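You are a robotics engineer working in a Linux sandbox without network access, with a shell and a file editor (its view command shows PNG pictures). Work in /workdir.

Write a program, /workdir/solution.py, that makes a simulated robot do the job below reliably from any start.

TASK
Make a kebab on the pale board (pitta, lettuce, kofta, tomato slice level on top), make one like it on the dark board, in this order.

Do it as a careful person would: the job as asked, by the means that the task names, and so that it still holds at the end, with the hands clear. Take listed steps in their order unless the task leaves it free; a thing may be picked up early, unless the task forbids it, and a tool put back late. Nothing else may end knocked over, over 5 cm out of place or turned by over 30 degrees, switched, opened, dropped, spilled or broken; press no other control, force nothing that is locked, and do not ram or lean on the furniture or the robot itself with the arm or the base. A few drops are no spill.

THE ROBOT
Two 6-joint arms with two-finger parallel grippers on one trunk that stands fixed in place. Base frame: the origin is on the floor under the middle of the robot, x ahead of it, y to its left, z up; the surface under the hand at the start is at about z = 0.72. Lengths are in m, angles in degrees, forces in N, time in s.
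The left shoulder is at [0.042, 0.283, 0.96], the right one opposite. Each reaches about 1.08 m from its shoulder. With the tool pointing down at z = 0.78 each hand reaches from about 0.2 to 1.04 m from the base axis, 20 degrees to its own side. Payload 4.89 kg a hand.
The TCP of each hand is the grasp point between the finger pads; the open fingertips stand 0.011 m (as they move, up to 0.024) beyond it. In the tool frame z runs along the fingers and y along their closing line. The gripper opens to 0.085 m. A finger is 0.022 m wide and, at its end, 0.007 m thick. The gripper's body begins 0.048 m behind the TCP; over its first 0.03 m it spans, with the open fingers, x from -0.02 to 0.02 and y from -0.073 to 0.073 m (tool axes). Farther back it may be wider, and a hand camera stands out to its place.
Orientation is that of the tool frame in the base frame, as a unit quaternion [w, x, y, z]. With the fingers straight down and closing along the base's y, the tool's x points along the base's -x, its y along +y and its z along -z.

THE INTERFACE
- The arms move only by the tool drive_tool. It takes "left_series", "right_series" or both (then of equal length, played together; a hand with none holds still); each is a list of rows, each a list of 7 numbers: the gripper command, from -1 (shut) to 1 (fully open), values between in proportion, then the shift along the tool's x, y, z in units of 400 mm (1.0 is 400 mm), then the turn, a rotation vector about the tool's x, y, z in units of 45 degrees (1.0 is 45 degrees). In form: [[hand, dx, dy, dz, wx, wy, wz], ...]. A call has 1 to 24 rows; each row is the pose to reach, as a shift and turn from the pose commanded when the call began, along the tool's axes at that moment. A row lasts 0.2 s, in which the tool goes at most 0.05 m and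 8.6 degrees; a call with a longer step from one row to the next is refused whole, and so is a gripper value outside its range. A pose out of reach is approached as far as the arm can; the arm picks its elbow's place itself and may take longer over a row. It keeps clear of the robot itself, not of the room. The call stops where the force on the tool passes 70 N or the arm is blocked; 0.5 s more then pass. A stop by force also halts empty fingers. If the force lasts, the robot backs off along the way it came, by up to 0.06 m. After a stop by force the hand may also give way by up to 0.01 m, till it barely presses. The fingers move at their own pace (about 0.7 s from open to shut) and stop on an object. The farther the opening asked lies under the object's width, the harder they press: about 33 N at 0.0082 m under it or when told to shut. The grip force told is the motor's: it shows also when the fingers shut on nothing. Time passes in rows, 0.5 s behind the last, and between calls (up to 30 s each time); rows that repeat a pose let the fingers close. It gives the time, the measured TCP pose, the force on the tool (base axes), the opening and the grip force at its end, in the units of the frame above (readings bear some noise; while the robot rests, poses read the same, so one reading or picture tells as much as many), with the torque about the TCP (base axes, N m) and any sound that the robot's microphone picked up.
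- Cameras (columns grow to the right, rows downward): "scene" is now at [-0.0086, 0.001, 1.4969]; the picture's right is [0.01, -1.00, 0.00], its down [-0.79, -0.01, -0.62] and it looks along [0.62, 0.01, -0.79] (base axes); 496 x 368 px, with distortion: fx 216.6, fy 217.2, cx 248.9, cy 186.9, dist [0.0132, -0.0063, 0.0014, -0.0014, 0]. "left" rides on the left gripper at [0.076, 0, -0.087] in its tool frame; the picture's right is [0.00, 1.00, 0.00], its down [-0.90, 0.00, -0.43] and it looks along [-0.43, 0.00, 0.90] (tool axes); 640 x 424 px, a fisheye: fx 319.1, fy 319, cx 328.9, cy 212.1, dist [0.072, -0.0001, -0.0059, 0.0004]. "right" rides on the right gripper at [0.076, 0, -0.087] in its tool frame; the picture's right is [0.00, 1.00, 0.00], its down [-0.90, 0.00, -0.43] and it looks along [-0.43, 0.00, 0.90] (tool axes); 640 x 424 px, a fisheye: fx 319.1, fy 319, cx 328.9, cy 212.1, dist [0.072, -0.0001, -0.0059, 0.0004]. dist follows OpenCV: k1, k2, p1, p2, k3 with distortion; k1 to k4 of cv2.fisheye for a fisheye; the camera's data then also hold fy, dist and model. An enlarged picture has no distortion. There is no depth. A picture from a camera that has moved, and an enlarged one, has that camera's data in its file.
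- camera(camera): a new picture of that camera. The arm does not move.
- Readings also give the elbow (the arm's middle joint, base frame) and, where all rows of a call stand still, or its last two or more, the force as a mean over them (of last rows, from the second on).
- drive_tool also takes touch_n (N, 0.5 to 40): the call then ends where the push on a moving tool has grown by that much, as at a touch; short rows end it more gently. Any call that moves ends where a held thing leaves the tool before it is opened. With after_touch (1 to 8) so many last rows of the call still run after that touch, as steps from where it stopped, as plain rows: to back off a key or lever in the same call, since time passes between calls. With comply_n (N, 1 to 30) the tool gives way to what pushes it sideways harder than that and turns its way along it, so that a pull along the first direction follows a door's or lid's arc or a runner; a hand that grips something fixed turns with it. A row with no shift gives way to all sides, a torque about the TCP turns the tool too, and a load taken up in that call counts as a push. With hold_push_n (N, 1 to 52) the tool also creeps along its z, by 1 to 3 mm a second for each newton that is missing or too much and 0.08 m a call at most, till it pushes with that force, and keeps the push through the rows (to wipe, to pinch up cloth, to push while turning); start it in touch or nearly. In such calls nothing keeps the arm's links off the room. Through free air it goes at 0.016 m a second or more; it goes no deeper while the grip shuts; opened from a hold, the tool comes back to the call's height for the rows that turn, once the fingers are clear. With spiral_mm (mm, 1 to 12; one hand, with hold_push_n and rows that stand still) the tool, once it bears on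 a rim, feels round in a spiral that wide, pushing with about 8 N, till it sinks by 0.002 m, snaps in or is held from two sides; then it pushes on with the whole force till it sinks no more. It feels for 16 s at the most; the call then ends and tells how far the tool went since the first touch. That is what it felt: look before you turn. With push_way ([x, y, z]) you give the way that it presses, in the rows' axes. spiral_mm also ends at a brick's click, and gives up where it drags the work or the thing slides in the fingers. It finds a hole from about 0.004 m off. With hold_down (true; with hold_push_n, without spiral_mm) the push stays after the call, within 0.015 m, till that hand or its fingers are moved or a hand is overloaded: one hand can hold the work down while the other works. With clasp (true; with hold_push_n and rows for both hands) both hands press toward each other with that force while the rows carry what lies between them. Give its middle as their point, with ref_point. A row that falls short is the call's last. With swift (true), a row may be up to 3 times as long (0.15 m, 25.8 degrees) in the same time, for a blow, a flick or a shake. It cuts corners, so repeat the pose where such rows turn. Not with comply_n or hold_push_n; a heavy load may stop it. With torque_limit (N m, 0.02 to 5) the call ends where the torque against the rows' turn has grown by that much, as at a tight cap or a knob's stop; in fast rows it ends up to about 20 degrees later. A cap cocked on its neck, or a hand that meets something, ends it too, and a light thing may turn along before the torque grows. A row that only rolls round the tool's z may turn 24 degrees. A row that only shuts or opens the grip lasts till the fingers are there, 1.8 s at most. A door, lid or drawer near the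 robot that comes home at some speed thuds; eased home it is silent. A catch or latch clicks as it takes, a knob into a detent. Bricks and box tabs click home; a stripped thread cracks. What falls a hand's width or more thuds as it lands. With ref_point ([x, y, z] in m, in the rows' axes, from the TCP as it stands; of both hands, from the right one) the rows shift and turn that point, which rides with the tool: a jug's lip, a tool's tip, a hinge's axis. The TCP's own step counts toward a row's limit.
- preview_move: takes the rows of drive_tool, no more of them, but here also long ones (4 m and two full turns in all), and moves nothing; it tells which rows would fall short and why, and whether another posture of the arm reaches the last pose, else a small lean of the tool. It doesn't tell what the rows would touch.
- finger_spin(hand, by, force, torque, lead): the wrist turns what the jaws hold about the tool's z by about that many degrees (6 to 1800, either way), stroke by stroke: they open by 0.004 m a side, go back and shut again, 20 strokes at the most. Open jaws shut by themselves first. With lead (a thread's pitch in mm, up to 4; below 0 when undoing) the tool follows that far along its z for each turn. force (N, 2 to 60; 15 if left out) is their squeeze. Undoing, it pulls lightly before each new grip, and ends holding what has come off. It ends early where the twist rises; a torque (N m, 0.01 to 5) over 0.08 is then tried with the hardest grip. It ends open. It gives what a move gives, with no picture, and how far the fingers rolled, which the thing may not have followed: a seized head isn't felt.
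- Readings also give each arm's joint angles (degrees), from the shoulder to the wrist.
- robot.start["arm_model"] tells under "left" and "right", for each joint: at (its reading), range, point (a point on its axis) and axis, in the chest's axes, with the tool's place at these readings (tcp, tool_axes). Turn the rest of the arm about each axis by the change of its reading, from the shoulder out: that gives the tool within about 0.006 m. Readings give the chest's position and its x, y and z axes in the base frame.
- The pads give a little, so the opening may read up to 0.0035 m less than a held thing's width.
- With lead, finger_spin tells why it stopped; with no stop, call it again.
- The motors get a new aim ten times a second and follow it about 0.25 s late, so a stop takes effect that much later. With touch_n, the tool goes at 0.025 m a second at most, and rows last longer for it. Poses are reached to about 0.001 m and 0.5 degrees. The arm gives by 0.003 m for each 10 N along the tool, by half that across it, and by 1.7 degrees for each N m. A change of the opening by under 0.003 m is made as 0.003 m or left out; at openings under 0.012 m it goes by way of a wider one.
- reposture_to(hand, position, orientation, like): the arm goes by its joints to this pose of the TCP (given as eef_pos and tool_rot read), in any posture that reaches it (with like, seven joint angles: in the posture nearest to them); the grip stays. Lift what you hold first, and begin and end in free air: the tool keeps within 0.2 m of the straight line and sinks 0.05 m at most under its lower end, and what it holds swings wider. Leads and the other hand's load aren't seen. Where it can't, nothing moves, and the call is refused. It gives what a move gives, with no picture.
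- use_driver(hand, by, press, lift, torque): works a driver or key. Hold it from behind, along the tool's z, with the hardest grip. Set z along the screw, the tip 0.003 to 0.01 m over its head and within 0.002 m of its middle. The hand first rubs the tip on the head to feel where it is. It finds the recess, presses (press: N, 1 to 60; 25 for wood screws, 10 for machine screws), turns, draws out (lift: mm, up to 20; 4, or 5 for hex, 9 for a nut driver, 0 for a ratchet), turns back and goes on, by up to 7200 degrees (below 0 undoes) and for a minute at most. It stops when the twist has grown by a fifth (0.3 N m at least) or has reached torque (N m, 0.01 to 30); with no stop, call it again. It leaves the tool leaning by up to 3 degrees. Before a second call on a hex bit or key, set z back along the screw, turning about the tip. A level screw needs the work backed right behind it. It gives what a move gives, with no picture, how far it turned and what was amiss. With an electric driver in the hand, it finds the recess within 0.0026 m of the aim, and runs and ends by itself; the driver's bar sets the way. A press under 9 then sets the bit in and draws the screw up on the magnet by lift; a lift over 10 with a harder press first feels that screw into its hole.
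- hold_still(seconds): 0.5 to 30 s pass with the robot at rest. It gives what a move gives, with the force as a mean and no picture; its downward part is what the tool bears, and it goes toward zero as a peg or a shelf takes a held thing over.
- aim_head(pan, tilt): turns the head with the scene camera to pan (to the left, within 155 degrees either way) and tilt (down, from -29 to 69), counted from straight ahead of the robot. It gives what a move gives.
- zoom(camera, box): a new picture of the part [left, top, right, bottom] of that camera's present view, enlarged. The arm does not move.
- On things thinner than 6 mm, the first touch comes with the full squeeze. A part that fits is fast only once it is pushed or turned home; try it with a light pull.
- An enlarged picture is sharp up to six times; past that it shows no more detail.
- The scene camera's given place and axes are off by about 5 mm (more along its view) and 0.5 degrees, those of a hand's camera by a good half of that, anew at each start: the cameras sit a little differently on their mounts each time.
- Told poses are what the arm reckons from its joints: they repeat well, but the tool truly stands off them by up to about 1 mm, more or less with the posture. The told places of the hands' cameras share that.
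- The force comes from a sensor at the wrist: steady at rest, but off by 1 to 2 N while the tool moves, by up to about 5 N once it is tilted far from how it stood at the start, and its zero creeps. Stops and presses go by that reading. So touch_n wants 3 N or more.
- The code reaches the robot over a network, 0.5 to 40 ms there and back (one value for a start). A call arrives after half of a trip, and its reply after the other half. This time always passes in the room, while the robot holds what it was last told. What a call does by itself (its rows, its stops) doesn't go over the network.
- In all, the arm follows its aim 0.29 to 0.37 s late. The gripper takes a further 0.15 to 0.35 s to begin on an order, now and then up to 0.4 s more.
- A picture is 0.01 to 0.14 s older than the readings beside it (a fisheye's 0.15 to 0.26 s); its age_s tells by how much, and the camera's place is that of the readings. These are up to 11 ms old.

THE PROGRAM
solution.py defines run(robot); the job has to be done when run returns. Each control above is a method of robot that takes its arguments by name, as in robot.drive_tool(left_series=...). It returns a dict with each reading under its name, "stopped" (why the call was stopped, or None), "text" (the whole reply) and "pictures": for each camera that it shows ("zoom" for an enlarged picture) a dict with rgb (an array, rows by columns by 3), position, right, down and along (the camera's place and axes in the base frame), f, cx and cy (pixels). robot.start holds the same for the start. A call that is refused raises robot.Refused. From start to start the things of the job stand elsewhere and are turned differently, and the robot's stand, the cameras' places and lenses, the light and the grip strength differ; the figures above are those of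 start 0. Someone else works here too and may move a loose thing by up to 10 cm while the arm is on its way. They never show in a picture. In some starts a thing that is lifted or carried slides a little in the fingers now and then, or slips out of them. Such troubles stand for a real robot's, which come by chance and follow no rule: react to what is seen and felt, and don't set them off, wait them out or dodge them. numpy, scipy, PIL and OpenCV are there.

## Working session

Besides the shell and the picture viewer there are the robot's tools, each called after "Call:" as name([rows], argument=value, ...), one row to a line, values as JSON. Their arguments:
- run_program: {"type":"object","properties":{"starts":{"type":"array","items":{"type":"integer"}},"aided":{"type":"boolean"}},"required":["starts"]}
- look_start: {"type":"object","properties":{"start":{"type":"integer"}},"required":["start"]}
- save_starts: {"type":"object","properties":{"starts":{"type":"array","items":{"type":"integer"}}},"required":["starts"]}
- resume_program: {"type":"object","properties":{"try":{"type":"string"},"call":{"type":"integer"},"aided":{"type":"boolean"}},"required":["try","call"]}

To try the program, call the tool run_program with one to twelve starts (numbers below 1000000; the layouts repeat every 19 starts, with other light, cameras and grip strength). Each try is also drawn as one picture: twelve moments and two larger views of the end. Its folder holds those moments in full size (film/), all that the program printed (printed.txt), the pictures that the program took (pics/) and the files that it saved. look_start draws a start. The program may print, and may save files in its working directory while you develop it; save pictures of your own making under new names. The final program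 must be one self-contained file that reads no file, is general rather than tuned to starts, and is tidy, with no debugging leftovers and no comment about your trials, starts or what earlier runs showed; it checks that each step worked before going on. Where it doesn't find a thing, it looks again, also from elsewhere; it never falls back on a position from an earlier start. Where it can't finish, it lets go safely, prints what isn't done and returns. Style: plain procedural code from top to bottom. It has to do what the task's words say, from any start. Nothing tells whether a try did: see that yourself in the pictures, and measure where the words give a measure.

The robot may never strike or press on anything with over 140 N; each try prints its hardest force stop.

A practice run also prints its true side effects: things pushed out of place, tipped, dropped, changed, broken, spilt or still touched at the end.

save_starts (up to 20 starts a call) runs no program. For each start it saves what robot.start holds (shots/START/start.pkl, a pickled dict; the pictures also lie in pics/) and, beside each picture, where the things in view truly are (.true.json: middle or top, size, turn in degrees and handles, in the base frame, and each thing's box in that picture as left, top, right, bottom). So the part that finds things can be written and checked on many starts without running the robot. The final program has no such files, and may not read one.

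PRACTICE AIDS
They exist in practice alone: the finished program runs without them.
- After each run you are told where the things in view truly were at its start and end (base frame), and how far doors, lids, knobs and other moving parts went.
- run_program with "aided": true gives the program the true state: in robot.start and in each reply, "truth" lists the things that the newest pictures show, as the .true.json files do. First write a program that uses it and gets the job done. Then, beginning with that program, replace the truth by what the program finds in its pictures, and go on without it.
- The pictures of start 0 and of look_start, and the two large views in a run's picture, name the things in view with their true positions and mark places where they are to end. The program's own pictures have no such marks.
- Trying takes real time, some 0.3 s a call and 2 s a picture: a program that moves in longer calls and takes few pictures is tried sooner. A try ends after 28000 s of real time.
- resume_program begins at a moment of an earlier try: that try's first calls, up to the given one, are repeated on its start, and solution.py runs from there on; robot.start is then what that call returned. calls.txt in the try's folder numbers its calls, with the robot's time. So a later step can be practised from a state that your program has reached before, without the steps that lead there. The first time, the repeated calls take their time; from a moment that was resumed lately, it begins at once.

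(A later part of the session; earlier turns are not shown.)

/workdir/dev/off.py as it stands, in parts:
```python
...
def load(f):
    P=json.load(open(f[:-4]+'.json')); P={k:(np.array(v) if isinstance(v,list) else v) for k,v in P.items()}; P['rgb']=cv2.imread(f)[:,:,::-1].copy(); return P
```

```bash
cd /workdir/dev; cat p3_move.py
```

```text
# ---------------------------------------------------------------- moving

def adopt_reading(cell, hand):
    """Takes the measured pose of a hand as the one that it is told to hold."""
    position, axes = cell["frame"][hand] = read_frame(cell["reading"], hand)
    opening = cell["pose"][hand][5]
    yaw = np.degrees(np.arctan2(-axes[1, 0], -axes[0, 0]))
    lean = np.degrees(np.arctan2(axes[:2, 2] @ heading(yaw + 90), -axes[2, 2]))
    cell["pose"][hand] = np.array([*(position + finger_reach(opening) * axes[:, 2]), yaw, lean, opening])


def rows_to(cell, hand, poses):
    position, axes = cell["frame"][hand]
    rows = []
    for pose in poses:
        new_position, new_axes = tool_frame(pose)
        rows.append([2 * pose[5] / FULL_OPENING - 1, *(axes.T @ (new_position - position) / 0.4),
                     *(Rotation.from_matrix(axes.T @ new_axes).as_rotvec(degrees=True) / 45)])
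    return {hand + "_series": np.array(rows).tolist()}


def drive(cell, hand, waypoints, step=0.045, **options):
    """Moves a hand through poses in straight lines. False if it was stopped on the way."""
    poses = [cell["pose"][hand]]
    for goal in waypoints:
        length = distance(goal[:3], poses[-1][:3])
        count = max(length / step, (length + 0.013) / 0.046, distance(goal[3:5], poses[-1][3:5]) / 7.5)
        line = np.linspace(poses[-1], goal, int(np.ceil(count)) + 1)[1:]
        line[:, 5] = goal[5]
        poses.extend(line)
    for first in range(1, len(poses), 22):
        part = poses[first:first + 22]
        reading = cell["reading"] = cell["robot"].drive_tool(**rows_to(cell, hand, part), **options)
        cell["pose"][hand], cell["frame"][hand] = part[-1], tool_frame(part[-1])
        (position, axes), (told_position, told_axes) = read_frame(reading, hand), cell["frame"][hand]
        if reading["stopped"] or distance(position, told_position) > 0.003 or distance(axes, told_axes) > 0.04:
            adopt_reading(cell, hand)
        if reading["stopped"]:
            return False
    return True


def raised(pose, by):
    return pose + (0, 0, by, 0, 0, 0)


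def travel(cell, hand, goal, clear_z=CARRY_Z):
    """Moves a hand to a pose, keeping at least at clear_z between the two places."""
    pose = cell["pose"][hand]
    waypoints = []
    if distance(pose[:2], goal[:2]) > 0.02 or distance(pose[3:5], goal[3:5]) > 20:
        waypoints = [raised(end, clear_z - end[2]) for end in (pose, goal) if end[2] < clear_z - 0.005]
    return drive(cell, hand, waypoints + [goal])


def set_opening(cell, hand, opening, **options):
    """Moves the fingers alone. Gives the grip force."""
    row = [2 * float(opening) / FULL_OPENING - 1, 0, 0, 0, 0, 0, 0]
    reading = cell["reading"] = cell["robot"].drive_tool(**{hand + "_series": [row]}, **options)
    position, axes = cell["frame"][hand]
    cell["pose"][hand] = np.array([*(position + finger_reach(opening) * axes[:, 2]), *cell["pose"][hand][3:5], opening])
    if reading["stopped"] or options:
        adopt_reading(cell, hand)
    return reading[hand + "_grip_force"]


def in_reach(cell, hand, poses):
    """Whether a hand could go through these poses in turn."""
    path = [cell["pose"][hand]]
    for goal in poses:
        path.extend(np.linspace(path[-1], goal, int(abs(goal[3] - path[-1][3]) / 120) + 2)[1:])
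    try:
        return "would fall short" not in cell["robot"].preview_move(**rows_to(cell, hand, path[1:]))["text"]
    except cell["robot"].Refused:
        return False


def park(cell, hand):
    """Takes an empty hand up and to its own side, out of the way and out of the view."""
    goal = np.array([*PARKED[hand], 0, 0, FULL_OPENING])
    if distance(cell["pose"][hand][:3], goal[:3]) > 0.05:
        travel(cell, hand, goal)


def other_hand(hand):
    return "left" if hand == "right" else "right"


def yaw_for(cell, hand, thing):
    """The yaw, near the present one and inside the wrist's range, that suits a thing.

    The fingers close across a filling, and along a pitta or a board.
    """
    present = cell["pose"][hand][3]
    if thing["kind"] == "tomato":
        return float(np.clip(present, -100, 100))
    yaw = wrap(thing["yaw"] + (0 if thing["kind"] in GRIPS else 90), 180)
    return min((each for each in (yaw - 180, yaw, yaw + 180) if abs(each) <= 105), key=lambda each: abs(each - present))


def choose_hand(cell, thing, target):
    """The hand that reaches both a thing and where it is to go, with the other one parked."""
    first = "left" if thing["kind"] == "pitta" else "right"
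    for hand in (first, other_hand(first), first):
        park(cell, other_hand(hand))
        ends = [upright(each["xy"], each["z"] + 0.03, yaw_for(cell, hand, each), FULL_OPENING) for each in (thing, target)]
        if in_reach(cell, hand, ends):
            break
    return hand


# ---------------------------------------------------------------- finding things

def look(cell, hand):
    """A classified picture from a hand's camera."""
    reading = cell["reading"]
    picture = dict(cell["robot"].camera(camera=hand)["pictures"][hand])
    picture["position"] = picture["position"] + read_frame(reading, hand)[1] @ cell["mount"][hand]
    return classify(picture, cell["table"][hand], gripper_mask(picture, reading, hand))


def overview(cell):
    """A classified, enlarged picture of the table from the head, with both hands parked."""
    for hand in PARKED:
        park(cell, hand)
    whole = cell["robot"].camera(camera="scene")["pictures"]["scene"]
    pixels = project(whole, level_grid(TABLE_MIDDLE, 1, 1, TABLE_Z) * (0.36, 0.6, 1) + (0.416, -0.012, 0)).reshape(-1, 2)
    size = np.array(whole["rgb"].shape[1::-1])
    box = np.clip([pixels.min(axis=0), pixels.max(axis=0)], 0, size).astype(int).ravel().tolist()
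    return classify(cell["robot"].zoom(camera="scene", box=box)["pictures"]["zoom"], table_colour(whole))


def floor_heights(kind):
    """The heights at which a kind may rest when it is not on a board."""
    return {"pitta": (TRIVET_Z, TABLE_Z), **dict.fromkeys(BOARDS, (TABLE_Z,))}.get(kind, (TRAY_Z,))


def stack_height(cell, kind, xy):
    """The top of the board, or of the layers on it, that a thing here would rest on; None if there is none."""
    tops = [top_of(layer) for stack in cell["stacks"].values() for layer in stack
            if kind in LAYERS and layer["kind"] != kind and covers(layer, xy)]
    return max(tops, default=None)


def spot(cell, view, kind, near, reach, but=()):
    """A loose thing of this kind in a view, at the height of whatever it lies on; None if none is seen."""
    but = [*but, *(layer for stack in cell["stacks"].values() for layer in stack[1:] if layer["kind"] == kind)]
    expected = stack_height(cell, kind, near)
    heights = floor_heights(kind) + (() if expected is None else (expected,))
    found = [thing for thing in (locate(view, kind, z, near, reach, but) for z in heights) if thing]
    if not found:
        return None
    thing = max(found, key=lambda each: each["fit"] - distance(each["xy"], near) * 0.25 / max(reach, 0.12))
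    z = stack_height(cell, kind, thing["xy"])
    if z is None and thing["z"] not in floor_heights(kind):
        z = floor_heights(kind)[-1]
    return thing if z in (None, thing["z"]) else locate(view, kind, z, thing["xy"], 0.03, but)


def survey(cell):
    """Notes roughly where the boards and the ingredients are."""
    view = overview(cell)
    for kind in LAYERS + BOARDS:
        cell["stock"][kind] = []
        for _ in range(len(BOARDS) if kind in LAYERS else 1):
            thing = locate(view, kind, floor_heights(kind)[0], TABLE_MIDDLE, 0.6, cell["stock"][kind])
            if thing:
                cell["stock"][kind].append(thing)
    for board in BOARDS:
        cell["stacks"][board] = cell["stock"].pop(board)


def search(cell, kind):
    """Looks for a kind all over the table: from the head, then from above with each hand."""
    thing = spot(cell, overview(cell), kind, TABLE_MIDDLE, 0.6)
    for hand, side in (("left", 1), ("right", -1)):
        for x, y in ((0.42, 0.3), (0.72, 0.3), (0.72, 0.0), (0.42, 0.0)):
            if thing is None:
                park(cell, other_hand(hand))
                travel(cell, hand, upright((x, side * y), TABLE_Z + 0.25, 0, FULL_OPENING))
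                thing = spot(cell, look(cell, hand), kind, np.array([x, side * y]), 0.3)
    return thing


def inspect(cell, hand, thing):
    """Looks at a thing from above. Gives it as it really lies, or None if it is nowhere near."""
    kind = thing["kind"]
    opening = GRIPS[kind][1] if kind in GRIPS else FULL_OPENING
    near, far = 0.10 if kind in GRIPS else 0.14, 0.24
    height = near
    for _ in range(5):
        yaw = yaw_for(cell, hand, thing)
        travel(cell, hand, upright(thing["xy"] + 0.03 * heading(yaw), thing["z"] + height, yaw, opening))
        seen = spot(cell, look(cell, hand), kind, thing["xy"], 0.12 if height == near else 0.2)
        if seen and height == near and distance(seen["xy"], thing["xy"]) < 0.035:
            return seen
        if not seen and height == far:
            break
        thing, height = (seen, near) if seen else (thing, far)
    return None


def follow_stack(cell, hand, stack):
    """Finds the top of a stack again from where the hand is, and notes it if the stack has been moved."""
    top = stack[-1]
    but = [layer for other in cell["stacks"].values() if other is not stack for layer in other if layer["kind"] == top["kind"]]
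    seen = locate(look(cell, hand), top["kind"], top["z"], top["xy"], 0.12, but)
    if seen is None:
        return False
    turn = wrap(seen["yaw"] - top["yaw"], 180)
    if len(stack) == 1 or distance(seen["xy"], top["xy"]) > 0.008 or abs(turn) > 8:
        for index, layer in enumerate(stack):
            along, across = offset_from(top, layer["xy"])
            xy = seen["xy"] + along * heading(top["yaw"] + turn) + across * heading(top["yaw"] + turn + 90)
            stack[index] = dict(layer, xy=xy, yaw=layer["yaw"] + turn)
    return True
```

```bash
cd /workdir/dev; cat p4_task.py; cat hooks.py; cat build.sh lg.sh pv.py off.py
```

```text
# ---------------------------------------------------------------- the pitta

def drape_path(board, grip, lean, end):
    """Poses that lay a hanging pitta along a board, far end first, with the tool toward one end of the board."""
    azimuth = board["yaw"] + end + grip["slant"]
    far = board["xy"] + (grip["radius"] - 0.004) * heading(azimuth)
    length = 2 * grip["radius"] - 0.016
    arc = [(0, HANG_Z - top_of(board))] + [length * heading(angle) + (0, 0.006) for angle in range(90, -1, -15)]
    return [leaning(far - back * heading(azimuth), top_of(board) + up, azimuth, lean, 0) for back, up in arc]


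def plan_drape(cell, hand, board, grip, first=()):
    """The lean and the board's end from which the hand, after the poses "first", can lay the pitta; or None."""
    for lean in np.sign(grip["lean"]) * np.array([40, 28, 16]):
        for end in sorted((0, 180), key=lambda each: abs(drape_path(board, grip, lean, each)[0][3])):
            path = drape_path(board, grip, lean, end)
            if abs(path[0][3]) < 150 and in_reach(cell, hand, [*first, path[1], path[-1]]):
                return lean, end
    return None


def find_overhang(cell, hand, pitta, board):
    """A grip on a part of the pitta's rim that stands free over the table, near one of its ends; or None."""
    above = look(cell, hand)
    for axis in sorted((pitta["yaw"], pitta["yaw"] + 180), key=lambda each: heading(each)[1]):
        yaw = yaw_for(cell, hand, pitta)
        beside = pitta["xy"] - 0.115 * heading(axis) + 0.03 * heading(yaw)
        travel(cell, hand, upright(beside, CARRY_Z, yaw, FULL_OPENING))
        view = look(cell, hand)
        seen = locate(view, "pitta", pitta["z"], pitta["xy"], 0.03)
        if seen is None or distance(seen["xy"], pitta["xy"]) > 0.02:
            return None
        for slant in (0, -8, 8, -16, 16, -24, 24, -32, 32):
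            azimuth = axis + slant
            radius = 1 / np.linalg.norm(heading(slant) / SIZES["pitta"][:2])
            if not table_beside(view, seen["xy"] - radius * heading(azimuth), azimuth, pitta["z"]):
                continue
            radius, z = measure_rim((above, view), pitta["xy"], azimuth)
            if z < TABLE_Z + 0.016:
                continue
            lean = 40 * np.sign(wrap(azimuth))
            grip = {"rim": pitta["xy"] - radius * heading(azimuth), "z": z, "azimuth": azimuth,
                    "slant": slant, "radius": radius, "lean": lean}
            if plan_drape(cell, hand, board, grip, [leaning(grip["rim"], z - 0.016, azimuth, lean, 0.034)]):
                return grip
    return None


def scoop_pitta(cell, hand, grip):
    """Slides one finger under the free rim and closes lightly on it."""
    azimuth, lean = grip["azimuth"], grip["lean"]
    inside, low = grip["rim"] + 0.011 * heading(azimuth), max(grip["z"] - 0.016, TABLE_Z + 0.007)
    outside = leaning(inside - 0.022 * heading(azimuth), low, azimuth, lean, 0.034)
    travel(cell, hand, raised(outside, 0.03))
    if not drive(cell, hand, [outside, leaning(inside, low, azimuth, lean, 0.034)], step=0.005, touch_n=4):
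        drive(cell, hand, [raised(outside, 0.005), raised(outside, 0.05)], step=0.02)
        return False
    drive(cell, hand, [leaning(inside, low + 0.012, azimuth, lean, 0.014)])
    return set_opening(cell, hand, 0.007) > 2.5 or set_opening(cell, hand, 0.004) > 2.5


def lift_pitta(cell, hand, grip):
    """Peels the gripped pitta up until it hangs."""
    start = cell["pose"][hand]
    forward = np.array([*heading(grip["azimuth"]), 0, 0, 0, 0])
    arc = [raised(start + 0.135 * (1 - cos) * forward, 0.15 * sin) for cos, sin in heading(np.arange(15, 76, 15)).T]
    hanging = upright(start[:2] + 0.09 * forward[:2], HANG_Z, start[3], start[5])
    return drive(cell, hand, arc + [hanging], step=0.03)


def lay_pitta(cell, hand, grip, stack):
    """Carries the hanging pitta to its board, lays it there and lets go."""
    opening = cell["pose"][hand][5]
    plan = plan_drape(cell, hand, stack[0], grip)
    yaw = drape_path(stack[0], grip, *plan)[0][3]
    if not drive(cell, hand, [upright(stack[0]["xy"], HANG_Z, yaw, opening)], step=0.035):
        return False
    follow_stack(cell, hand, stack)
    lean, end = plan_drape(cell, hand, stack[0], grip)
    path = [np.append(pose[:5], opening) for pose in drape_path(stack[0], grip, lean, end)]
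    if not drive(cell, hand, path[:1], step=0.03) or not drive(cell, hand, path[1:], step=0.02):
        return False
    azimuth, low = stack[0]["yaw"] + end + grip["slant"], path[-1]
    drive(cell, hand, [leaning(low[:2], low[2], azimuth, lean, 0.022)])
    back = leaning(low[:2] - 0.022 * heading(azimuth), low[2] + 0.006, azimuth, lean, 0.022)
    drive(cell, hand, [back], step=0.01)
    drive(cell, hand, [raised(back, 0.08)])
    return True


def move_pitta(cell, hand, pitta, stack):
    """Tries to bring a pitta onto a board. Gives where it should be now."""
    grip = find_overhang(cell, hand, pitta, stack[0])
    if grip is None or not scoop_pitta(cell, hand, grip):
        return pitta
    if lift_pitta(cell, hand, grip) and lay_pitta(cell, hand, grip, stack):
        return dict(pitta, xy=stack[0]["xy"], yaw=stack[0]["yaw"], z=top_of(stack[0]))
    return dict(pitta, xy=cell["pose"][hand][:2])


# ---------------------------------------------------------------- the fillings

def grip_pose(thing, yaw, z, opening):
    return upright(thing["xy"] + GRIPS[thing["kind"]][0] * heading(thing["yaw"]), z, yaw, opening)


def pick_filling(cell, hand, thing):
    """Grips a filling lightly from above. Gives it as it lay in the grip, or None."""
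    kind = thing["kind"]
    _, opening, first, force, height = GRIPS[kind]
    travel(cell, hand, grip_pose(thing, yaw_for(cell, hand, thing), thing["z"] + 0.04, opening))
    seen = spot(cell, look(cell, hand), kind, thing["xy"], 0.03)
    if seen is None or distance(seen["xy"], thing["xy"]) > 0.012:
        return None
    over = grip_pose(seen, yaw_for(cell, hand, seen), seen["z"] + 0.022, opening)
    travel(cell, hand, over)
    drive(cell, hand, [raised(over, -0.03)], step=0.003, touch_n=3)
    floor = cell["pose"][hand][2]
    if floor > seen["z"] + 0.006:
        return None
    drive(cell, hand, [raised(over, floor - over[2] + height + finger_reach(first - 0.003) - finger_reach(opening))])
    if any(set_opening(cell, hand, first - 0.0032 * count) >= force for count in range(6)):
        return seen
    set_opening(cell, hand, opening)
    return None


def lay_filling(cell, hand, thing, stack):
    """Carries the gripped filling to a stack, sets it on the middle of the top layer and lets go."""
    kind, start = thing["kind"], cell["pose"][hand]
    _, wide, _, _, height = GRIPS[kind]
    yaw = yaw_for(cell, hand, dict(stack[-1], kind="kofta"))
    aside = heading(yaw + 90) * (0.08 if kind == "tomato" else 0.125)
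    aside *= 1 if aside @ (start[:2] - stack[-1]["xy"]) > 0 else -1
    if not travel(cell, hand, upright(stack[-1]["xy"] + aside + 0.03 * heading(yaw), CARRY_Z, yaw, start[5])):
        return False
    follow_stack(cell, hand, stack)
    below = stack[-1]
    yaw = yaw_for(cell, hand, dict(below, kind="kofta"))
    laid = dict(thing, xy=below["xy"], yaw=thing["yaw"] + yaw - start[3])
    down = grip_pose(laid, yaw, top_of(below) + height + 0.001, start[5])
    if not travel(cell, hand, raised(down, 0.022)):
        return False
    drive(cell, hand, [down], step=0.004, touch_n=3)
    set_opening(cell, hand, wide - 0.006 if kind == "kofta" else wide + 0.004)
    drive(cell, hand, [raised(cell["pose"][hand], 0.03)], step=0.015)
    return True


def move_filling(cell, hand, thing, stack):
    """Tries to bring a filling onto a stack. Gives where it should be now."""
    gripped = pick_filling(cell, hand, thing)
    if gripped is None:
        return thing
    if lay_filling(cell, hand, gripped, stack):
        return dict(thing, xy=stack[-1]["xy"], yaw=stack[-1]["yaw"], z=top_of(stack[-1]))
    return dict(thing, xy=cell["pose"][hand][:2])


# ---------------------------------------------------------------- the job

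def lies_right(thing, below):
    """Whether a layer lies on the middle of the one below, and along it."""
    centred = np.all(np.abs(offset_from(below, thing["xy"])) <= TOLERANCE[thing["kind"]])
    return centred and (thing["kind"] == "tomato" or abs(wrap(thing["yaw"] - below["yaw"], 180)) < 20)


def add_layer(cell, kind, stack):
    """Puts one ingredient on a stack, until it is seen to lie right there."""
    stock = cell["stock"][kind]
    thing = stock.pop(0) if stock else None
    for _ in range(ATTEMPTS):
        thing = thing or search(cell, kind)
        if thing is None:
            return False
        hand = choose_hand(cell, thing, stack[-1])
        thing = inspect(cell, hand, thing)
        if thing and lies_right(thing, stack[-1]):
            stack.append(thing)
            return True
        if thing:
            thing = (move_pitta if kind == "pitta" else move_filling)(cell, hand, thing, stack)
    return False


def make_kebabs(cell):
    """Gives what is not done, or None."""
    survey(cell)
    for board in BOARDS:
        stack = cell["stacks"][board]
        if not stack:
            return f"the {board} was not found"
        for kind in LAYERS:
            if not add_layer(cell, kind, stack):
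                return f"the kebab on the {board} lacks its {kind} and all that comes after it"
    return None


def run(robot):
    start = robot.start
    cell = {"robot": robot, "reading": start, "pose": {}, "frame": {}, "mount": {}, "table": {}, "stock": {}, "stacks": {}}
    for hand in PARKED:
        cell["pose"][hand] = upright((0, 0), 0, 0, FULL_OPENING)
        adopt_reading(cell, hand)
        cell["mount"][hand] = mount_error(start, hand)
        cell["table"][hand] = table_colour(start["pictures"][hand])
    undone = make_kebabs(cell)
    for hand in PARKED:
        park(cell, hand)
    print("Both kebabs are made." if undone is None else f"Not done: {undone}.")


# ================= development hooks =================
import time as _time, pickle as _pickle
_D = {"truth": [], "n": 0, "t": 0}
_K = {'warm pitta': 'pitta', 'cos lettuce leaf': 'lettuce', 'lamb kofta': 'kofta', 'tomato slice': 'tomato'}
np.set_printoptions(precision=4, suppress=True, linewidth=200)
def _note(r):
    T = r.get("truth")
    if isinstance(T, dict): T = T.get("things")
    if not T: return
    _D["now"] = T
    old = _D["truth"]
    for t in T:
        same = [o for o in old if o["name"] == t["name"]]
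        o = min(same, key=lambda o: distance(o["centre"], t["centre"])) if same else None
        if o is None or distance(o["centre"], t["centre"]) > 0.004:
            print(f"      TRUTH t={r.get('t')} {t['name']} {t['centre']} yaw {t.get('yaw')} tilt {t.get('tilt')} top {t.get('top_z')}" + (f" corners {t['corners']}" if 'corners' in t and o else ""))
            old.append(t)
class _Robot:
    def __init__(s, robot): s._r = robot; s.start = robot.start; s.Refused = robot.Refused
    def __getattr__(s, name):
        def call(**kw):
            r = getattr(s._r, name)(**kw); _D["n"] += 1; _D["t"] = r.get("t", _D["t"])
            if name == "drive_tool":
                h = "left" if "left_series" in kw else "right"
                print(f"  #{_D['n']} t={r['t']} {h[0]} rows {len(kw[h+'_series'])} p {r[h+'_eef_pos']} F {r[h+'_force']} w {r[h+'_width']} gf {r[h+'_grip_force']}", {k: v for k, v in kw.items() if 'series' not in k} or "", "STOP " + r["stopped"][:110] if r["stopped"] else "", "SOUND " + str(r.get("sound")) if r.get("sound") else "")
            elif name == "preview_move":
                _D["n"] += 0
                if "would fall short" in r["text"]: print(f"  #{_D['n']} preview", r["text"][:160].replace("\n", " "))
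            else:
                print(f"  #{_D['n']} t={r.get('t')} {name} {kw}")
            _note(r)
            return r
        return call
def _wrap(name, show=None):
    f = globals()[name]
    def g(*a, **k):
        r = f(*a, **k)
        print(f" {name}:", show(a, r) if show else r)
        return r
    globals()[name] = g
def _thing(a, r):
    if r is None: return "None"
    s = f"{r['kind']} {r['xy']} yaw {r['yaw']:.0f} z {r['z']:.4f} fit {r['fit']:.2f}"
    T = [t for t in _D.get("now", []) if _K.get(t["name"], t["name"]) == r["kind"]]
    if T:
        t = min(T, key=lambda t: distance(t["centre"][:2], r["xy"]))
        s += f" | err {((r['xy'] - t['centre'][:2]) * 1000).round(1)} true z {t['centre'][2]} yaw {t.get('yaw')}"
    return s
for _n in ("spot", "inspect", "search", "pick_filling"): _wrap(_n, _thing)
for _n in ("measure_rim", "find_overhang", "plan_drape", "choose_hand", "lies_right", "add_layer", "mount_error", "scoop_pitta", "table_beside"): _wrap(_n)
_wrap("follow_stack", lambda a, r: f"{r} " + _thing(a, a[2][-1]))
_wrap("survey", lambda a, r: "\n   ".join([""] + [_thing(a, t) for v in [*a[0]["stock"].values(), *a[0]["stacks"].values()] for t in v]))
_run = run
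def run(robot):
    _note(robot.start); t0 = _time.time()
    _run(_Robot(robot)); print("." * 1500); print("real", t0, _time.time() - t0, "robot", _D["t"])
#!/bin/bash
cd /workdir/dev
cat p1_head.py p2_see.py p3_move.py p4_task.py "$@" > /workdir/solution.py
python -m py_compile /workdir/solution.py && wc -l /workdir/solution.py
#!/bin/bash
sed -e 's/ corners.*//' -e 's/yaw None tilt None//' -e 's/STOP stopped in row/STOP/' -e 's/(\(right\|left\) hand): the force on the tool changed.*/touch/' -e 's/np.float64//g' -e 's/0000000[0-9]*//g' /workdir/runs/$1*/printed.txt | grep -v "camera\|^\.\.\.\." | cut -c1-190
exec(open('/workdir/dev/off.py').read())
# pv.py rundir cols names... : picture beside its classification
d=sys.argv[1]; cols=int(sys.argv[2]); ims=[]
for n in sys.argv[3:]:
    f=glob.glob(f'{d}/pics/{int(n):03d}_*.png')[0]; P=load(f); cam=f[:-4].split('_')[-1]
    v=classify(P,table_colour(load(f'{d}/pics/000_{cam if cam!="zoom" else "scene"}.png')))
    im=cv2.resize(np.hstack([P['rgb'][...,::-1],paint(v)]),(960,318),interpolation=cv2.INTER_AREA); cv2.putText(im,n,(3,14),0,.5,(0,255,255),1); ims.append(im)
while len(ims)%cols: ims.append(ims[0]*0)
cv2.imwrite('/tmp/a.png',np.vstack([np.hstack(ims[i:i+cols]) for i in range(0,len(ims),cols)]))
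exec(open('/workdir/dev/p1_head.py').read()); exec(open('/workdir/dev/p2_see.py').read())
import pickle, json, glob, time, sys
PAL={'table':(120,60,0),'china':(255,255,255),'trivet':(0,90,160),'pale board':(0,200,255),'dark board':(90,0,90),'pitta':(255,255,0),'lettuce':(0,255,0),'kofta':(255,0,255),'tomato':(0,0,255)}
def paint(v):
    out=np.zeros(v['rgb'].shape,np.float32)
    for k,e in v['evidence'].items(): out+=((e+1)/2*(e!=0))[...,None]*np.array(PAL[k],np.float32)
    return np.clip(out,0,255).astype(np.uint8)
def load(f):
    P=json.load(open(f[:-4]+'.json')); P={k:(np.array(v) if isinstance(v,list) else v) for k,v in P.items()}; P['rgb']=cv2.imread(f)[:,:,::-1].copy(); return P
```

```bash
cd /workdir; ls runs; ls runs/014_start3/pics | tr '\n' ' '; ls runs/014_start4/pics | tr '\n' ' '; cd dev; ./lg.sh 014_start3 | sed -n 1,140p
```

```text
002_start0
003_start0
004_start0
005_start0
006_start0
007_start0
008_start0
009_start0
011_start22
012_start0
013_start0
014_start3
014_start4
014_start9
000_left.json 000_left.png 000_right.json 000_right.png 000_scene.json 000_scene.png 004_scene.json 004_scene.png 005_zoom.json 005_zoom.png 008_left.json 008_left.png 011_left.json 011_left.png 013_left.json 013_left.png 014_left.json 014_left.png 016_left.json 016_left.png 029_left.json 029_left.png 040_left.json 040_left.png 045_right.json 045_right.png 047_right.json 047_right.png 058_right.json 058_right.png 060_right.json 060_right.png 066_right.json 066_right.png 068_right.json 068_right.png 074_right.json 074_right.png 076_right.json 076_right.png 082_right.json 082_right.png 084_right.json 084_right.png 089_right.json 089_right.png 092_right.json 092_right.png 097_right.json 097_right.png 099_right.json 099_right.png 105_right.json 105_right.png 107_right.json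 107_right.png 000_left.json 000_left.png 000_right.json 000_right.png 000_scene.json 000_scene.png 004_scene.json 004_scene.png 005_zoom.json 005_zoom.png 008_left.json 008_left.png 009_left.json 009_left.png 012_left.json 012_left.png 024_left.json 024_left.png 035_left.json 035_left.png 042_right.json 042_right.png 045_right.json 045_right.png 054_right.json 054_right.png 062_right.json 062_right.png 066_right.json 066_right.png 068_right.json 068_right.png 077_right.json 077_right.png 085_right.json 085_right.png 089_right.json 089_right.png 091_right.json 091_right.png 099_right.json 099_right.png 108_right.json 108_right.png 113_left.json 113_left.png 114_left.json 114_left.png 116_left.json 116_left.png 142_left.json 142_left.png 155_left.json 155_left.png 165_left.json 165_left.png 167_left.json 167_left.png 169_left.json 169_left.png 174_right.json 174_right.png 176_right.json 176_right.png 184_right.json 184_right.png 192_right.json 192_right.png 195_right.json 195_right.png 197_right.json 197_right.png 203_right.json 203_right.png 205_right.json 205_right.png 210_right.json 210_right.png 212_right.json 212_right.png 218_right.json 218_right.png 220_right.json 220_right.png 225_right.json 225_right.png 227_right.json 227_right.png 233_right.json 233_right.png 235_right.json 235_right.png 240_right.json 240_right.png 242_right.json 242_right.png 248_right.json 248_right.png 250_right.json 250_right.png       TRUTH t=0.0 warm pitta [0.55, 0.214, 0.745]  top 0.758
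      TRUTH t=0.0 warm pitta [0.746, 0.192, 0.751]  top 0.755
      TRUTH t=0.0 cos lettuce leaf [0.63, -0.489, 0.732] yaw -78.0 tilt 0 top None
      TRUTH t=0.0 cos lettuce leaf [0.727, -0.468, 0.732] yaw -78.0 tilt 2 top None
      TRUTH t=0.0 lamb kofta [0.481, -0.524, 0.734]  top 0.744
      TRUTH t=0.0 lamb kofta [0.551, -0.511, 0.733]  top 0.743
      TRUTH t=0.0 tomato slice [0.771, -0.183, 0.729]  top 0.733
      TRUTH t=0.0 tomato slice [0.746, -0.255, 0.729]  top 0.733
      TRUTH t=0.0 pale board [0.498, 0.034, 0.729] yaw -98.0 tilt 0 top None
      TRUTH t=0.0 dark board [0.536, -0.249, 0.729] yaw 5.0 tilt 0 top None
      TRUTH t=0.0 white fillings tray [0.608, -0.495, 0.726] yaw -78.0 tilt 0 top None
      TRUTH t=0.0 slatted trivet [0.585, 0.25, 0.734] yaw -90.0 tilt 0 top None
      TRUTH t=0.0 slatted trivet [0.746, 0.193, 0.734] yaw -120.0 tilt 0 top None
      TRUTH t=0.0 white tomato dish [0.759, -0.219, 0.724] yaw -109.0 tilt 0 top None
 mount_error: [-0.0015  0.0012  0.0023]
 mount_error: [ 0.0023 -0.0015  0.001 ]
  #1 t=4.1 l rows 13 p [0.4496, 0.5594, 1.0107] F [0.1, 0.1, 0.0] w 0.0851 gf 0.0   
  #2 t=5.4 r rows 3 p [0.4501, -0.56, 1.0109] F [0.0, 0.0, -0.2] w 0.0851 gf 0.1   
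 survey: 
   pitta [0.744 0.19 ] yaw 58 z 0.7480 fit 0.74 | err [-2. -2.] true z 0.751 yaw None
   pitta [0.544 0.21 ] yaw 76 z 0.7480 fit 0.69 | err [-6. -4.] true z 0.745 yaw None
   lettuce [ 0.733 -0.465] yaw 101 z 0.7240 fit 0.72 | err [6. 3.] true z 0.732 yaw -78.0
   lettuce [ 0.637 -0.486] yaw 101 z 0.7240 fit 0.70 | err [7. 3.] true z 0.732 yaw -78.0
   kofta [ 0.556 -0.507] yaw 105 z 0.7240 fit 0.56 | err [5. 4.] true z 0.733 yaw None
   kofta [ 0.486 -0.522] yaw 103 z 0.7240 fit 0.48 | err [5. 2.] true z 0.734 yaw None
   tomato [ 0.773 -0.183] yaw 0 z 0.7240 fit 0.62 | err [2. 0.] true z 0.729 yaw None
   tomato [ 0.749 -0.254] yaw 0 z 0.7240 fit 0.62 | err [3. 1.] true z 0.729 yaw None
   pale board [0.498 0.033] yaw 82 z 0.7200 fit 0.68 | err [ 0. -1.] true z 0.729 yaw -98.0
   dark board [ 0.535 -0.248] yaw 5 z 0.7200 fit 0.78 | err [-1.  1.] true z 0.729 yaw 5.0
 choose_hand: left
  #6 t=9.9 l rows 12 p [0.7687, 0.1728, 0.8994] F [0.1, 0.0, -0.3] w 0.0851 gf 0.1   
 spot: None
  #8 t=11.3 l rows 3 p [0.7695, 0.174, 0.999] F [0.1, 0.3, -0.3] w 0.0851 gf 0.0   
 spot: pitta [0.744 0.192] yaw 59 z 0.7480 fit 0.57 | err [-2.  0.] true z 0.751 yaw None
  #10 t=12.7 l rows 3 p [0.7697, 0.1764, 0.8994] F [-0.2, 0.3, 0.2] w 0.0851 gf 0.0   
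 spot: pitta [0.745 0.192] yaw 58 z 0.7480 fit 0.50 | err [-1.  0.] true z 0.751 yaw None
 inspect: pitta [0.745 0.192] yaw 58 z 0.7480 fit 0.50 | err [-1.  0.] true z 0.751 yaw None
 lies_right: False
  #13 t=14.4 l rows 4 p [0.8315, 0.2735, 0.8307] F [0.1, 0.0, 0.5] w 0.0851 gf 0.0   
 table_beside: True
 measure_rim: ((0.0875), (0.749))
 plan_drape: ((-40.0), 180)
 find_overhang: {'rim': array([0.7914, 0.2662]), 'z': (0.749), 'azimuth': (238.0), 'slant': 0, 'radius': (0.0875), 'lean': (-40.0)}
  #16 t=16.8 l rows 8 p [0.798, 0.2768, 0.7915] F [1.0, 0.0, 1.3] w 0.0343 gf 0.0   
  #17 t=19.8 l rows 12 p [0.7868, 0.2586, 0.7614] F [1.3, 0.5, 1.2] w 0.0343 gf 0.0 {'touch_n': 4}  
  #18 t=21.3 l rows 1 p [0.7906, 0.2656, 0.7683] F [0.8, 0.0, 0.2] w 0.0135 gf 0.1   
  #19 t=27.0 l rows 1 p [0.7906, 0.2655, 0.7683] F [1.2, -0.5, 0.5] w 0.0073 gf 0.1   
  #20 t=28.0 l rows 1 p [0.7905, 0.2655, 0.7687] F [0.5, -0.7, 2.3] w 0.0013 gf 19.5   
 scoop_pitta: True
  #21 t=32.0 l rows 16 p [0.735, 0.1759, 0.9797] F [0.2, 0.3, -0.6] w 0.0013 gf 19.4   
      TRUTH t=32.0 warm pitta [0.731, 0.171, 0.864]  top 0.973
 plan_drape: ((-40.0), 180)
  #23 t=34.2 l rows 8 p [0.4978, 0.033, 0.9791] F [0.0, -0.1, -0.9] w 0.0013 gf 19.6   
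      TRUTH t=34.2 warm pitta [0.491, 0.026, 0.863]  top 0.972
 follow_stack: True pale board [0.494 0.033] yaw 82 z 0.7200 fit 0.68 | err [-4. -1.] true z 0.729 yaw -98.0
      TRUTH t=None warm pitta [0.507, 0.037, 0.863]  top 0.972
 plan_drape: ((-40.0), 180)
  #26 t=36.2 l rows 6 p [0.485, -0.0346, 0.9737] F [0.5, -0.1, 0.7] w 0.0013 gf 19.6   
      TRUTH t=36.2 warm pitta [0.48, -0.064, 0.865]  top 0.968
  #27 t=41.1 l rows 21 p [0.507, 0.1233, 0.7626] F [0.5, -0.6, 1.5] w 0.0013 gf 20.0   
      TRUTH t=41.1 warm pitta [0.496, 0.042, 0.743]  top 0.758
  #28 t=42.6 l rows 1 p [0.5049, 0.1144, 0.7692] F [0.3, 0.0, 1.0] w 0.0221 gf 0.1   
  #29 t=43.8 l rows 3 p [0.5081, 0.1362, 0.7754] F [-0.1, -0.3, 1.0] w 0.0221 gf 0.0   
  #30 t=45.1 l rows 3 p [0.508, 0.1364, 0.8556] F [0.2, -0.2, 0.7] w 0.0221 gf 0.1   
 choose_hand: left
  #32 t=46.9 l rows 6 p [0.5231, 0.029, 0.8891] F [0.5, 0.0, 0.0] w 0.0848 gf 0.0   
 spot: pitta [0.494 0.041] yaw 83 z 0.7380 fit 0.54 | err [-2. -1.] true z 0.741 yaw None
 inspect: pitta [0.494 0.041] yaw 83 z 0.7380 fit 0.54 | err [-2. -1.] true z 0.741 yaw None
 lies_right: True
 add_layer: True
  #34 t=50.4 l rows 13 p [0.45, 0.5593, 1.0114] F [-0.1, 0.1, -0.2] w 0.0848 gf 0.0   
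 choose_hand: right
  #36 t=53.4 r rows 11 p [0.7388, -0.4941, 0.84] F [0.2, -0.3, 0.2] w 0.0703 gf 0.0   
 spot: lettuce [ 0.728 -0.469] yaw 102 z 0.7240 fit 0.84 | err [ 1. -1.] true z 0.732 yaw -78.0
 inspect: lettuce [ 0.728 -0.469] yaw 102 z 0.7240 fit 0.84 | err [ 1. -1.] true z 0.732 yaw -78.0
 lies_right: False
  #38 t=54.5 r rows 2 p [0.7361, -0.506, 0.7803] F [0.2, -0.3, 0.5] w 0.0703 gf 0.1   
 spot: lettuce [ 0.727 -0.469] yaw 102 z 0.7240 fit 0.75 | err [ 0. -1.] true z 0.732 yaw -78.0
  #40 t=55.4 r rows 1 p [0.7351, -0.5062, 0.7624] F [0.4, 0.1, -0.1] w 0.0703 gf 0.1   
  #41 t=57.9 r rows 11 p [0.7353, -0.5064, 0.742] F [0.3, -0.3, 0.1] w 0.07 gf 0.2 {'touch_n': 3} STOP 10 touch
  #42 t=58.7 r rows 1 p [0.7343, -0.5061, 0.7461] F [0.4, 0.5, 0.0] w 0.0703 gf 0.2   
  #43 t=60.0 r rows 1 p [0.7343, -0.5061, 0.7464] F [0.4, 0.3, 0.3] w 0.064 gf 1.7   
  #44 t=61.0 r rows 1 p [0.7342, -0.5059, 0.7469] F [0.3, 0.5, 1.2] w 0.0624 gf 6.9   
 pick_filling: lettuce [ 0.727 -0.469] yaw 102 z 0.7240 fit 0.75 | err [ 1. -1.] true z 0.732 yaw -78.0
  #45 t=63.9 r rows 15 p [0.6569, -0.1796, 0.8395] F [0.0, 0.2, 0.7] w 0.0601 gf 0.0  STOP 11 (right hand): the held thing left the tool; the commanded pose is now the measured one 
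      TRUTH t=63.9 cos lettuce leaf [0.684, -0.198, 0.728] yaw -103.0 tilt 5 top None
 choose_hand: right
  #47 t=65.6 r rows 2 p [0.6629, -0.2091, 0.8405] F [0.0, 0.5, 0.3] w 0.07 gf 0.1   
 spot: lettuce [ 0.683  -0.1996] yaw 76 z 0.7240 fit 0.85 | err [-1.  -1.6] true z 0.728 yaw -103.0
 inspect: lettuce [ 0.683  -0.1996] yaw 76 z 0.7240 fit 0.85 | err [-1.  -1.6] true z 0.728 yaw -103.0
 lies_right: False
  #49 t=67.5 r rows 6 p [0.6735, -0.2369, 0.7802] F [-0.2, -0.1, 0.3] w 0.07 gf 0.0   
 spot: lettuce [ 0.684  -0.1996] yaw 77 z 0.7240 fit 0.74 | err [-0.  -1.6] true z 0.728 yaw -103.0
  #51 t=68.5 r rows 1 p [0.6752, -0.2369, 0.7619] F [0.0, 0.6, 0.4] w 0.07 gf 0.1   
  #52 t=70.1 r rows 11 p [0.6751, -0.2373, 0.7538] F [0.1, 0.4, 1.1] w 0.07 gf 0.3 {'touch_n': 3} STOP 5 touch
 pick_filling: None
 choose_hand: right
  #54 t=71.3 r rows 3 p [0.6754, -0.2281, 0.8407] F [0.1, 0.1, 0.2] w 0.07 gf 0.0   
 spot: lettuce [ 0.684  -0.1996] yaw 77 z 0.7240 fit 0.85 | err [-0.  -1.6] true z 0.728 yaw -103.0
 inspect: lettuce [ 0.684  -0.1996] yaw 77 z 0.7240 fit 0.85 | err [-0.  -1.6] true z 0.728 yaw -103.0
 lies_right: False
  #56 t=72.5 r rows 2 p [0.6757, -0.2363, 0.7806] F [0.4, 0.1, 0.6] w 0.07 gf 0.0   
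 spot: lettuce [ 0.685  -0.2006] yaw 77 z 0.7240 fit 0.74 | err [ 1.  -2.6] true z 0.728 yaw -103.0
  #58 t=73.5 r rows 1 p [0.6765, -0.2374, 0.7624] F [-0.1, 0.6, 0.6] w 0.07 gf 0.1   
  #59 t=75.1 r rows 11 p [0.6765, -0.2375, 0.7543] F [0.3, 0.8, 1.7] w 0.07 gf 0.2 {'touch_n': 3} STOP 6 touch
 pick_filling: None
 choose_hand: right
  #61 t=76.4 r rows 3 p [0.6766, -0.2282, 0.84] F [0.2, -0.1, 0.2] w 0.07 gf 0.0   
 spot: lettuce [ 0.684  -0.1996] yaw 77 z 0.7240 fit 0.85 | err [-0.  -1.6] true z 0.728 yaw -103.0
 inspect: lettuce [ 0.684  -0.1996] yaw 77 z 0.7240 fit 0.85 | err [-0.  -1.6] true z 0.728 yaw -103.0
 lies_right: False
  #63 t=77.5 r rows 2 p [0.6756, -0.2362, 0.7806] F [-0.1, 0.3, 0.5] w 0.07 gf 0.1   
 spot: lettuce [ 0.685  -0.1996] yaw 77 z 0.7240 fit 0.74 | err [ 1.  -1.6] true z 0.728 yaw -103.0
  #65 t=78.5 r rows 1 p [0.6767, -0.2365, 0.7623] F [0.7, 0.6, 0.6] w 0.07 gf 0.1   
  #66 t=80.1 r rows 11 p [0.6769, -0.2365, 0.7542] F [0.5, 0.3, 1.2] w 0.07 gf 0.2 {'touch_n': 3} STOP 5 touch
 pick_filling: None
 choose_hand: right
  #68 t=81.3 r rows 3 p [0.6762, -0.2285, 0.84] F [0.1, 0.5, -0.1] w 0.07 gf 0.0   
 spot: lettuce [ 0.683  -0.1996] yaw 77 z 0.7240 fit 0.85 | err [-1.  -1.6] true z 0.728 yaw -103.0
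 inspect: lettuce [ 0.683  -0.1996] yaw 77 z 0.7240 fit 0.85 | err [-1.  -1.6] true z 0.728 yaw -103.0
 lies_right: False
  #70 t=82.5 r rows 2 p [0.6742, -0.2369, 0.7802] F [0.1, 0.2, 0.3] w 0.07 gf 0.0   
 spot: lettuce [ 0.684  -0.1996] yaw 77 z 0.7240 fit 0.74 | err [-0.  -1.6] true z 0.728 yaw -103.0
  #72 t=83.5 r rows 1 p [0.675, -0.237, 0.7622] F [0.1, 0.1, -0.1] w 0.07 gf 0.0   
  #73 t=85.1 r rows 11 p [0.6751, -0.2367, 0.7541] F [0.2, 0.2, 1.4] w 0.07 gf 0.3 {'touch_n': 3} STOP 5 touch
 pick_filling: None
 choose_hand: right
  #75 t=86.3 r rows 3 p [0.6753, -0.2289, 0.8402] F [-0.3, -0.3, -0.4] w 0.07 gf 0.1   
 spot: lettuce [ 0.683  -0.2006] yaw 77 z 0.7240 fit 0.84 | err [-1.  -2.6] true z 0.728 yaw -103.0
 inspect: lettuce [ 0.683  -0.2006] yaw 77 z 0.7240 fit 0.84 | err [-1.  -2.6] true z 0.728 yaw -103.0
 lies_right: False
  #77 t=87.5 r rows 2 p [0.6735, -0.2373, 0.7807] F [0.3, 0.2, 0.7] w 0.07 gf 0.0   
 spot: lettuce [ 0.684  -0.2006] yaw 77 z 0.7240 fit 0.74 | err [-0.  -2.6] true z 0.728 yaw -103.0
  #79 t=88.5 r rows 1 p [0.6747, -0.2377, 0.7626] F [0.4, 0.3, 0.5] w 0.07 gf 0.1   
  #80 t=90.0 r rows 11 p [0.6749, -0.2376, 0.7544] F [0.0, 0.4, 0.8] w 0.07 gf 0.2 {'touch_n': 3} STOP 5 touch
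 pick_filling: None
 choose_hand: right
  #82 t=91.3 r rows 3 p [0.6757, -0.2298, 0.8399] F [0.7, 0.5, -0.1] w 0.07 gf 0.0   
 spot: lettuce [ 0.684  -0.1996] yaw 77 z 0.7240 fit 0.84 | err [-0.  -1.6] true z 0.728 yaw -103.0
 inspect: lettuce [ 0.684  -0.1996] yaw 77 z 0.7240 fit 0.84 | err [-0.  -1.6] true z 0.728 yaw -103.0
```

```bash
cd /workdir; cat dev/mont.py; python dev/mont.py /tmp/a.png 2 640 runs/014_start3/pics/058_right.png runs/014_start3/pics/060_right.png runs/014_start4/pics/195_right.png runs/014_start4/pics/197_right.png; cd dev; ./lg.sh 014_start4 | grep -n -A14 "choose_hand: right" | tail -60; python - <<'E'
import json
d=json.load(open('/workdir/shots/3/pics/000_scene.true.json')) if False else None
E
ls /workdir/shots/3 /workdir/shots/3/pics
```

```text
import sys, cv2, numpy as np, os
out=sys.argv[1]; cols=int(sys.argv[2]); W=int(sys.argv[3]); fs=sys.argv[4:]
ims=[]
for f in fs:
    im=cv2.imread(f); H=int(W*0.7); s=min(W/im.shape[1],H/im.shape[0])
    im=cv2.resize(im,None,fx=s,fy=s,interpolation=cv2.INTER_AREA if s<1 else cv2.INTER_CUBIC)[:H,:W]
    c=np.zeros((H,W,3),np.uint8); c[:im.shape[0],:im.shape[1]]=im
    p=f.split('/'); lab=(p[-3] if len(p)>2 else '')+' '+os.path.basename(f)[:-4]
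    cv2.putText(c,lab,(3,14),0,0.45,(0,255,255),1); ims.append(c)
while len(ims)%cols: ims.append(ims[0]*0)
cv2.imwrite(out,np.vstack([np.hstack(ims[i:i+cols]) for i in range(0,len(ims),cols)]))
291- lies_right: False
292-  #183 t=207.8 r rows 3 p [0.7214, -0.198, 0.7832] F [0.2, 0.1, 0.2] w 0.0582 gf 0.1   
293- spot: kofta [ 0.722 -0.198] yaw 74 z 0.7240 fit 0.55 | err [0. 3.] true z 0.734 yaw None
294-  #185 t=208.7 r rows 1 p [0.7222, -0.1979, 0.765] F [0.4, -0.9, 0.0] w 0.0582 gf 0.0   
295-  #186 t=210.7 r rows 11 p [0.722, -0.1979, 0.7509] F [0.3, -0.2, 1.2] w 0.0582 gf 0.0 {'touch_n': 3} STOP 7 touch
296- pick_filling: None
297: choose_hand: right
298-  #188 t=212.2 r rows 4 p [0.7295, -0.1697, 0.8439] F [0.5, -0.4, 0.6] w 0.0582 gf 0.0   
299- spot: kofta [ 0.721 -0.198] yaw 74 z 0.7240 fit 0.58 | err [-1.  3.] true z 0.734 yaw None
300- inspect: kofta [ 0.721 -0.198] yaw 74 z 0.7240 fit 0.58 | err [-1.  3.] true z 0.734 yaw None
301- lies_right: False
302-  #190 t=213.5 r rows 3 p [0.7215, -0.1982, 0.7833] F [0.9, -0.3, 0.6] w 0.0582 gf 0.1   
303- spot: kofta [ 0.722 -0.198] yaw 74 z 0.7240 fit 0.55 | err [0. 3.] true z 0.734 yaw None
304-  #192 t=214.5 r rows 1 p [0.7226, -0.1981, 0.7659] F [0.9, 0.0, 0.5] w 0.0582 gf 0.1   
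305-  #193 t=216.7 r rows 11 p [0.7227, -0.1982, 0.7499] F [1.1, -0.2, 0.6] w 0.0582 gf 0.0 {'touch_n': 3} STOP 8 touch
306- pick_filling: None
307: choose_hand: right
308-  #195 t=218.1 r rows 4 p [0.7284, -0.1695, 0.8438] F [0.6, -0.5, 0.0] w 0.0582 gf 0.1   
309- spot: kofta [ 0.721 -0.198] yaw 74 z 0.7240 fit 0.59 | err [-1.  3.] true z 0.734 yaw None
310- inspect: kofta [ 0.721 -0.198] yaw 74 z 0.7240 fit 0.59 | err [-1.  3.] true z 0.734 yaw None
311- lies_right: False
312-  #197 t=219.4 r rows 3 p [0.7205, -0.1982, 0.784] F [0.0, -0.7, 0.3] w 0.0582 gf 0.1   
313- spot: kofta [ 0.722 -0.198] yaw 74 z 0.7240 fit 0.57 | err [0. 3.] true z 0.734 yaw None
314-  #199 t=220.4 r rows 1 p [0.7217, -0.1977, 0.7656] F [0.4, -0.1, 0.8] w 0.0582 gf 0.0   
315-  #200 t=222.4 r rows 11 p [0.7219, -0.1978, 0.7513] F [0.7, 0.0, 1.5] w 0.0582 gf 0.3 {'touch_n': 3} STOP 7 touch
316- pick_filling: None
317: choose_hand: right
318-  #202 t=223.8 r rows 4 p [0.7289, -0.1696, 0.8434] F [1.0, -0.5, 0.0] w 0.0582 gf 0.1   
319- spot: kofta [ 0.722 -0.198] yaw 74 z 0.7240 fit 0.60 | err [0. 3.] true z 0.734 yaw None
320- inspect: kofta [ 0.722 -0.198] yaw 74 z 0.7240 fit 0.60 | err [0. 3.] true z 0.734 yaw None
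321- lies_right: False
322-  #204 t=225.2 r rows 3 p [0.7217, -0.1987, 0.7837] F [0.5, -0.2, 1.0] w 0.0582 gf 0.2   
323- spot: kofta [ 0.722 -0.198] yaw 74 z 0.7240 fit 0.55 | err [0. 3.] true z 0.734 yaw None
324-  #206 t=226.1 r rows 1 p [0.7219, -0.1985, 0.7649] F [0.6, 0.1, 0.5] w 0.0582 gf 0.1   
325-  #207 t=228.2 r rows 11 p [0.7219, -0.1986, 0.7509] F [0.3, -0.1, 1.1] w 0.0582 gf 0.0 {'touch_n': 3} STOP 8 touch
326- pick_filling: None
327: choose_hand: right
328-  #209 t=229.6 r rows 4 p [0.73, -0.169, 0.8435] F [0.2, -0.8, 0.5] w 0.0582 gf 0.1   
329- spot: kofta [ 0.721 -0.198] yaw 74 z 0.7240 fit 0.59 | err [-1.  3.] true z 0.734 yaw None
330- inspect: kofta [ 0.721 -0.198] yaw 74 z 0.7240 fit 0.59 | err [-1.  3.] true z 0.734 yaw None
331- lies_right: False
332-  #211 t=231.0 r rows 3 p [0.7206, -0.1976, 0.7832] F [0.4, -0.3, 0.4] w 0.0582 gf 0.1   
333- spot: kofta [ 0.721 -0.199] yaw 74 z 0.7240 fit 0.54 | err [-1.  2.] true z 0.734 yaw None
334-  #213 t=232.0 r rows 1 p [0.7208, -0.1986, 0.7653] F [1.0, 0.1, 1.2] w 0.0582 gf 0.0   
335-  #214 t=234.0 r rows 11 p [0.7209, -0.1987, 0.7517] F [0.8, -0.1, 2.2] w 0.0589 gf 0.6 {'touch_n': 3} STOP 8 touch
336- pick_filling: None
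337: choose_hand: right
338-  #216 t=235.5 r rows 4 p [0.7285, -0.1688, 0.8436] F [0.6, -0.5, -0.1] w 0.0582 gf 0.1   
339- spot: kofta [ 0.721 -0.198] yaw 74 z 0.7240 fit 0.57 | err [-1.  3.] true z 0.734 yaw None
340- inspect: kofta [ 0.721 -0.198] yaw 74 z 0.7240 fit 0.57 | err [-1.  3.] true z 0.734 yaw None
341- lies_right: False
342-  #218 t=236.9 r rows 3 p [0.7213, -0.1981, 0.7832] F [0.5, 0.2, 0.4] w 0.0582 gf 0.1   
343- spot: kofta [ 0.721 -0.198] yaw 74 z 0.7240 fit 0.54 | err [-1.  3.] true z 0.734 yaw None
344-  #220 t=237.8 r rows 1 p [0.7206, -0.1982, 0.7654] F [0.4, -0.3, 0.6] w 0.0582 gf 0.1   
345-  #221 t=239.8 r rows 11 p [0.7207, -0.1982, 0.7518] F [0.4, -0.1, 2.0] w 0.0582 gf 0.5 {'touch_n': 3} STOP 7 touch
346- pick_filling: None
347- add_layer: False
348-  #222 t=243.4 r rows 14 p [0.4496, -0.5598, 1.0111] F [0.7, 0.3, 0.5] w 0.0851 gf 0.1   
349-Not done: the kebab on the dark board lacks its kofta and all that comes after it.
350-real 1798254561.9630783 495.67617082595825 robot 243.4
/workdir/shots/3:
pics
start.pkl

/workdir/shots/3/pics:
000_left.json
000_left.png
000_left.true.json
000_right.json
000_right.png
000_right.true.json
000_scene.json
000_scene.png
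000_scene.true.json
```

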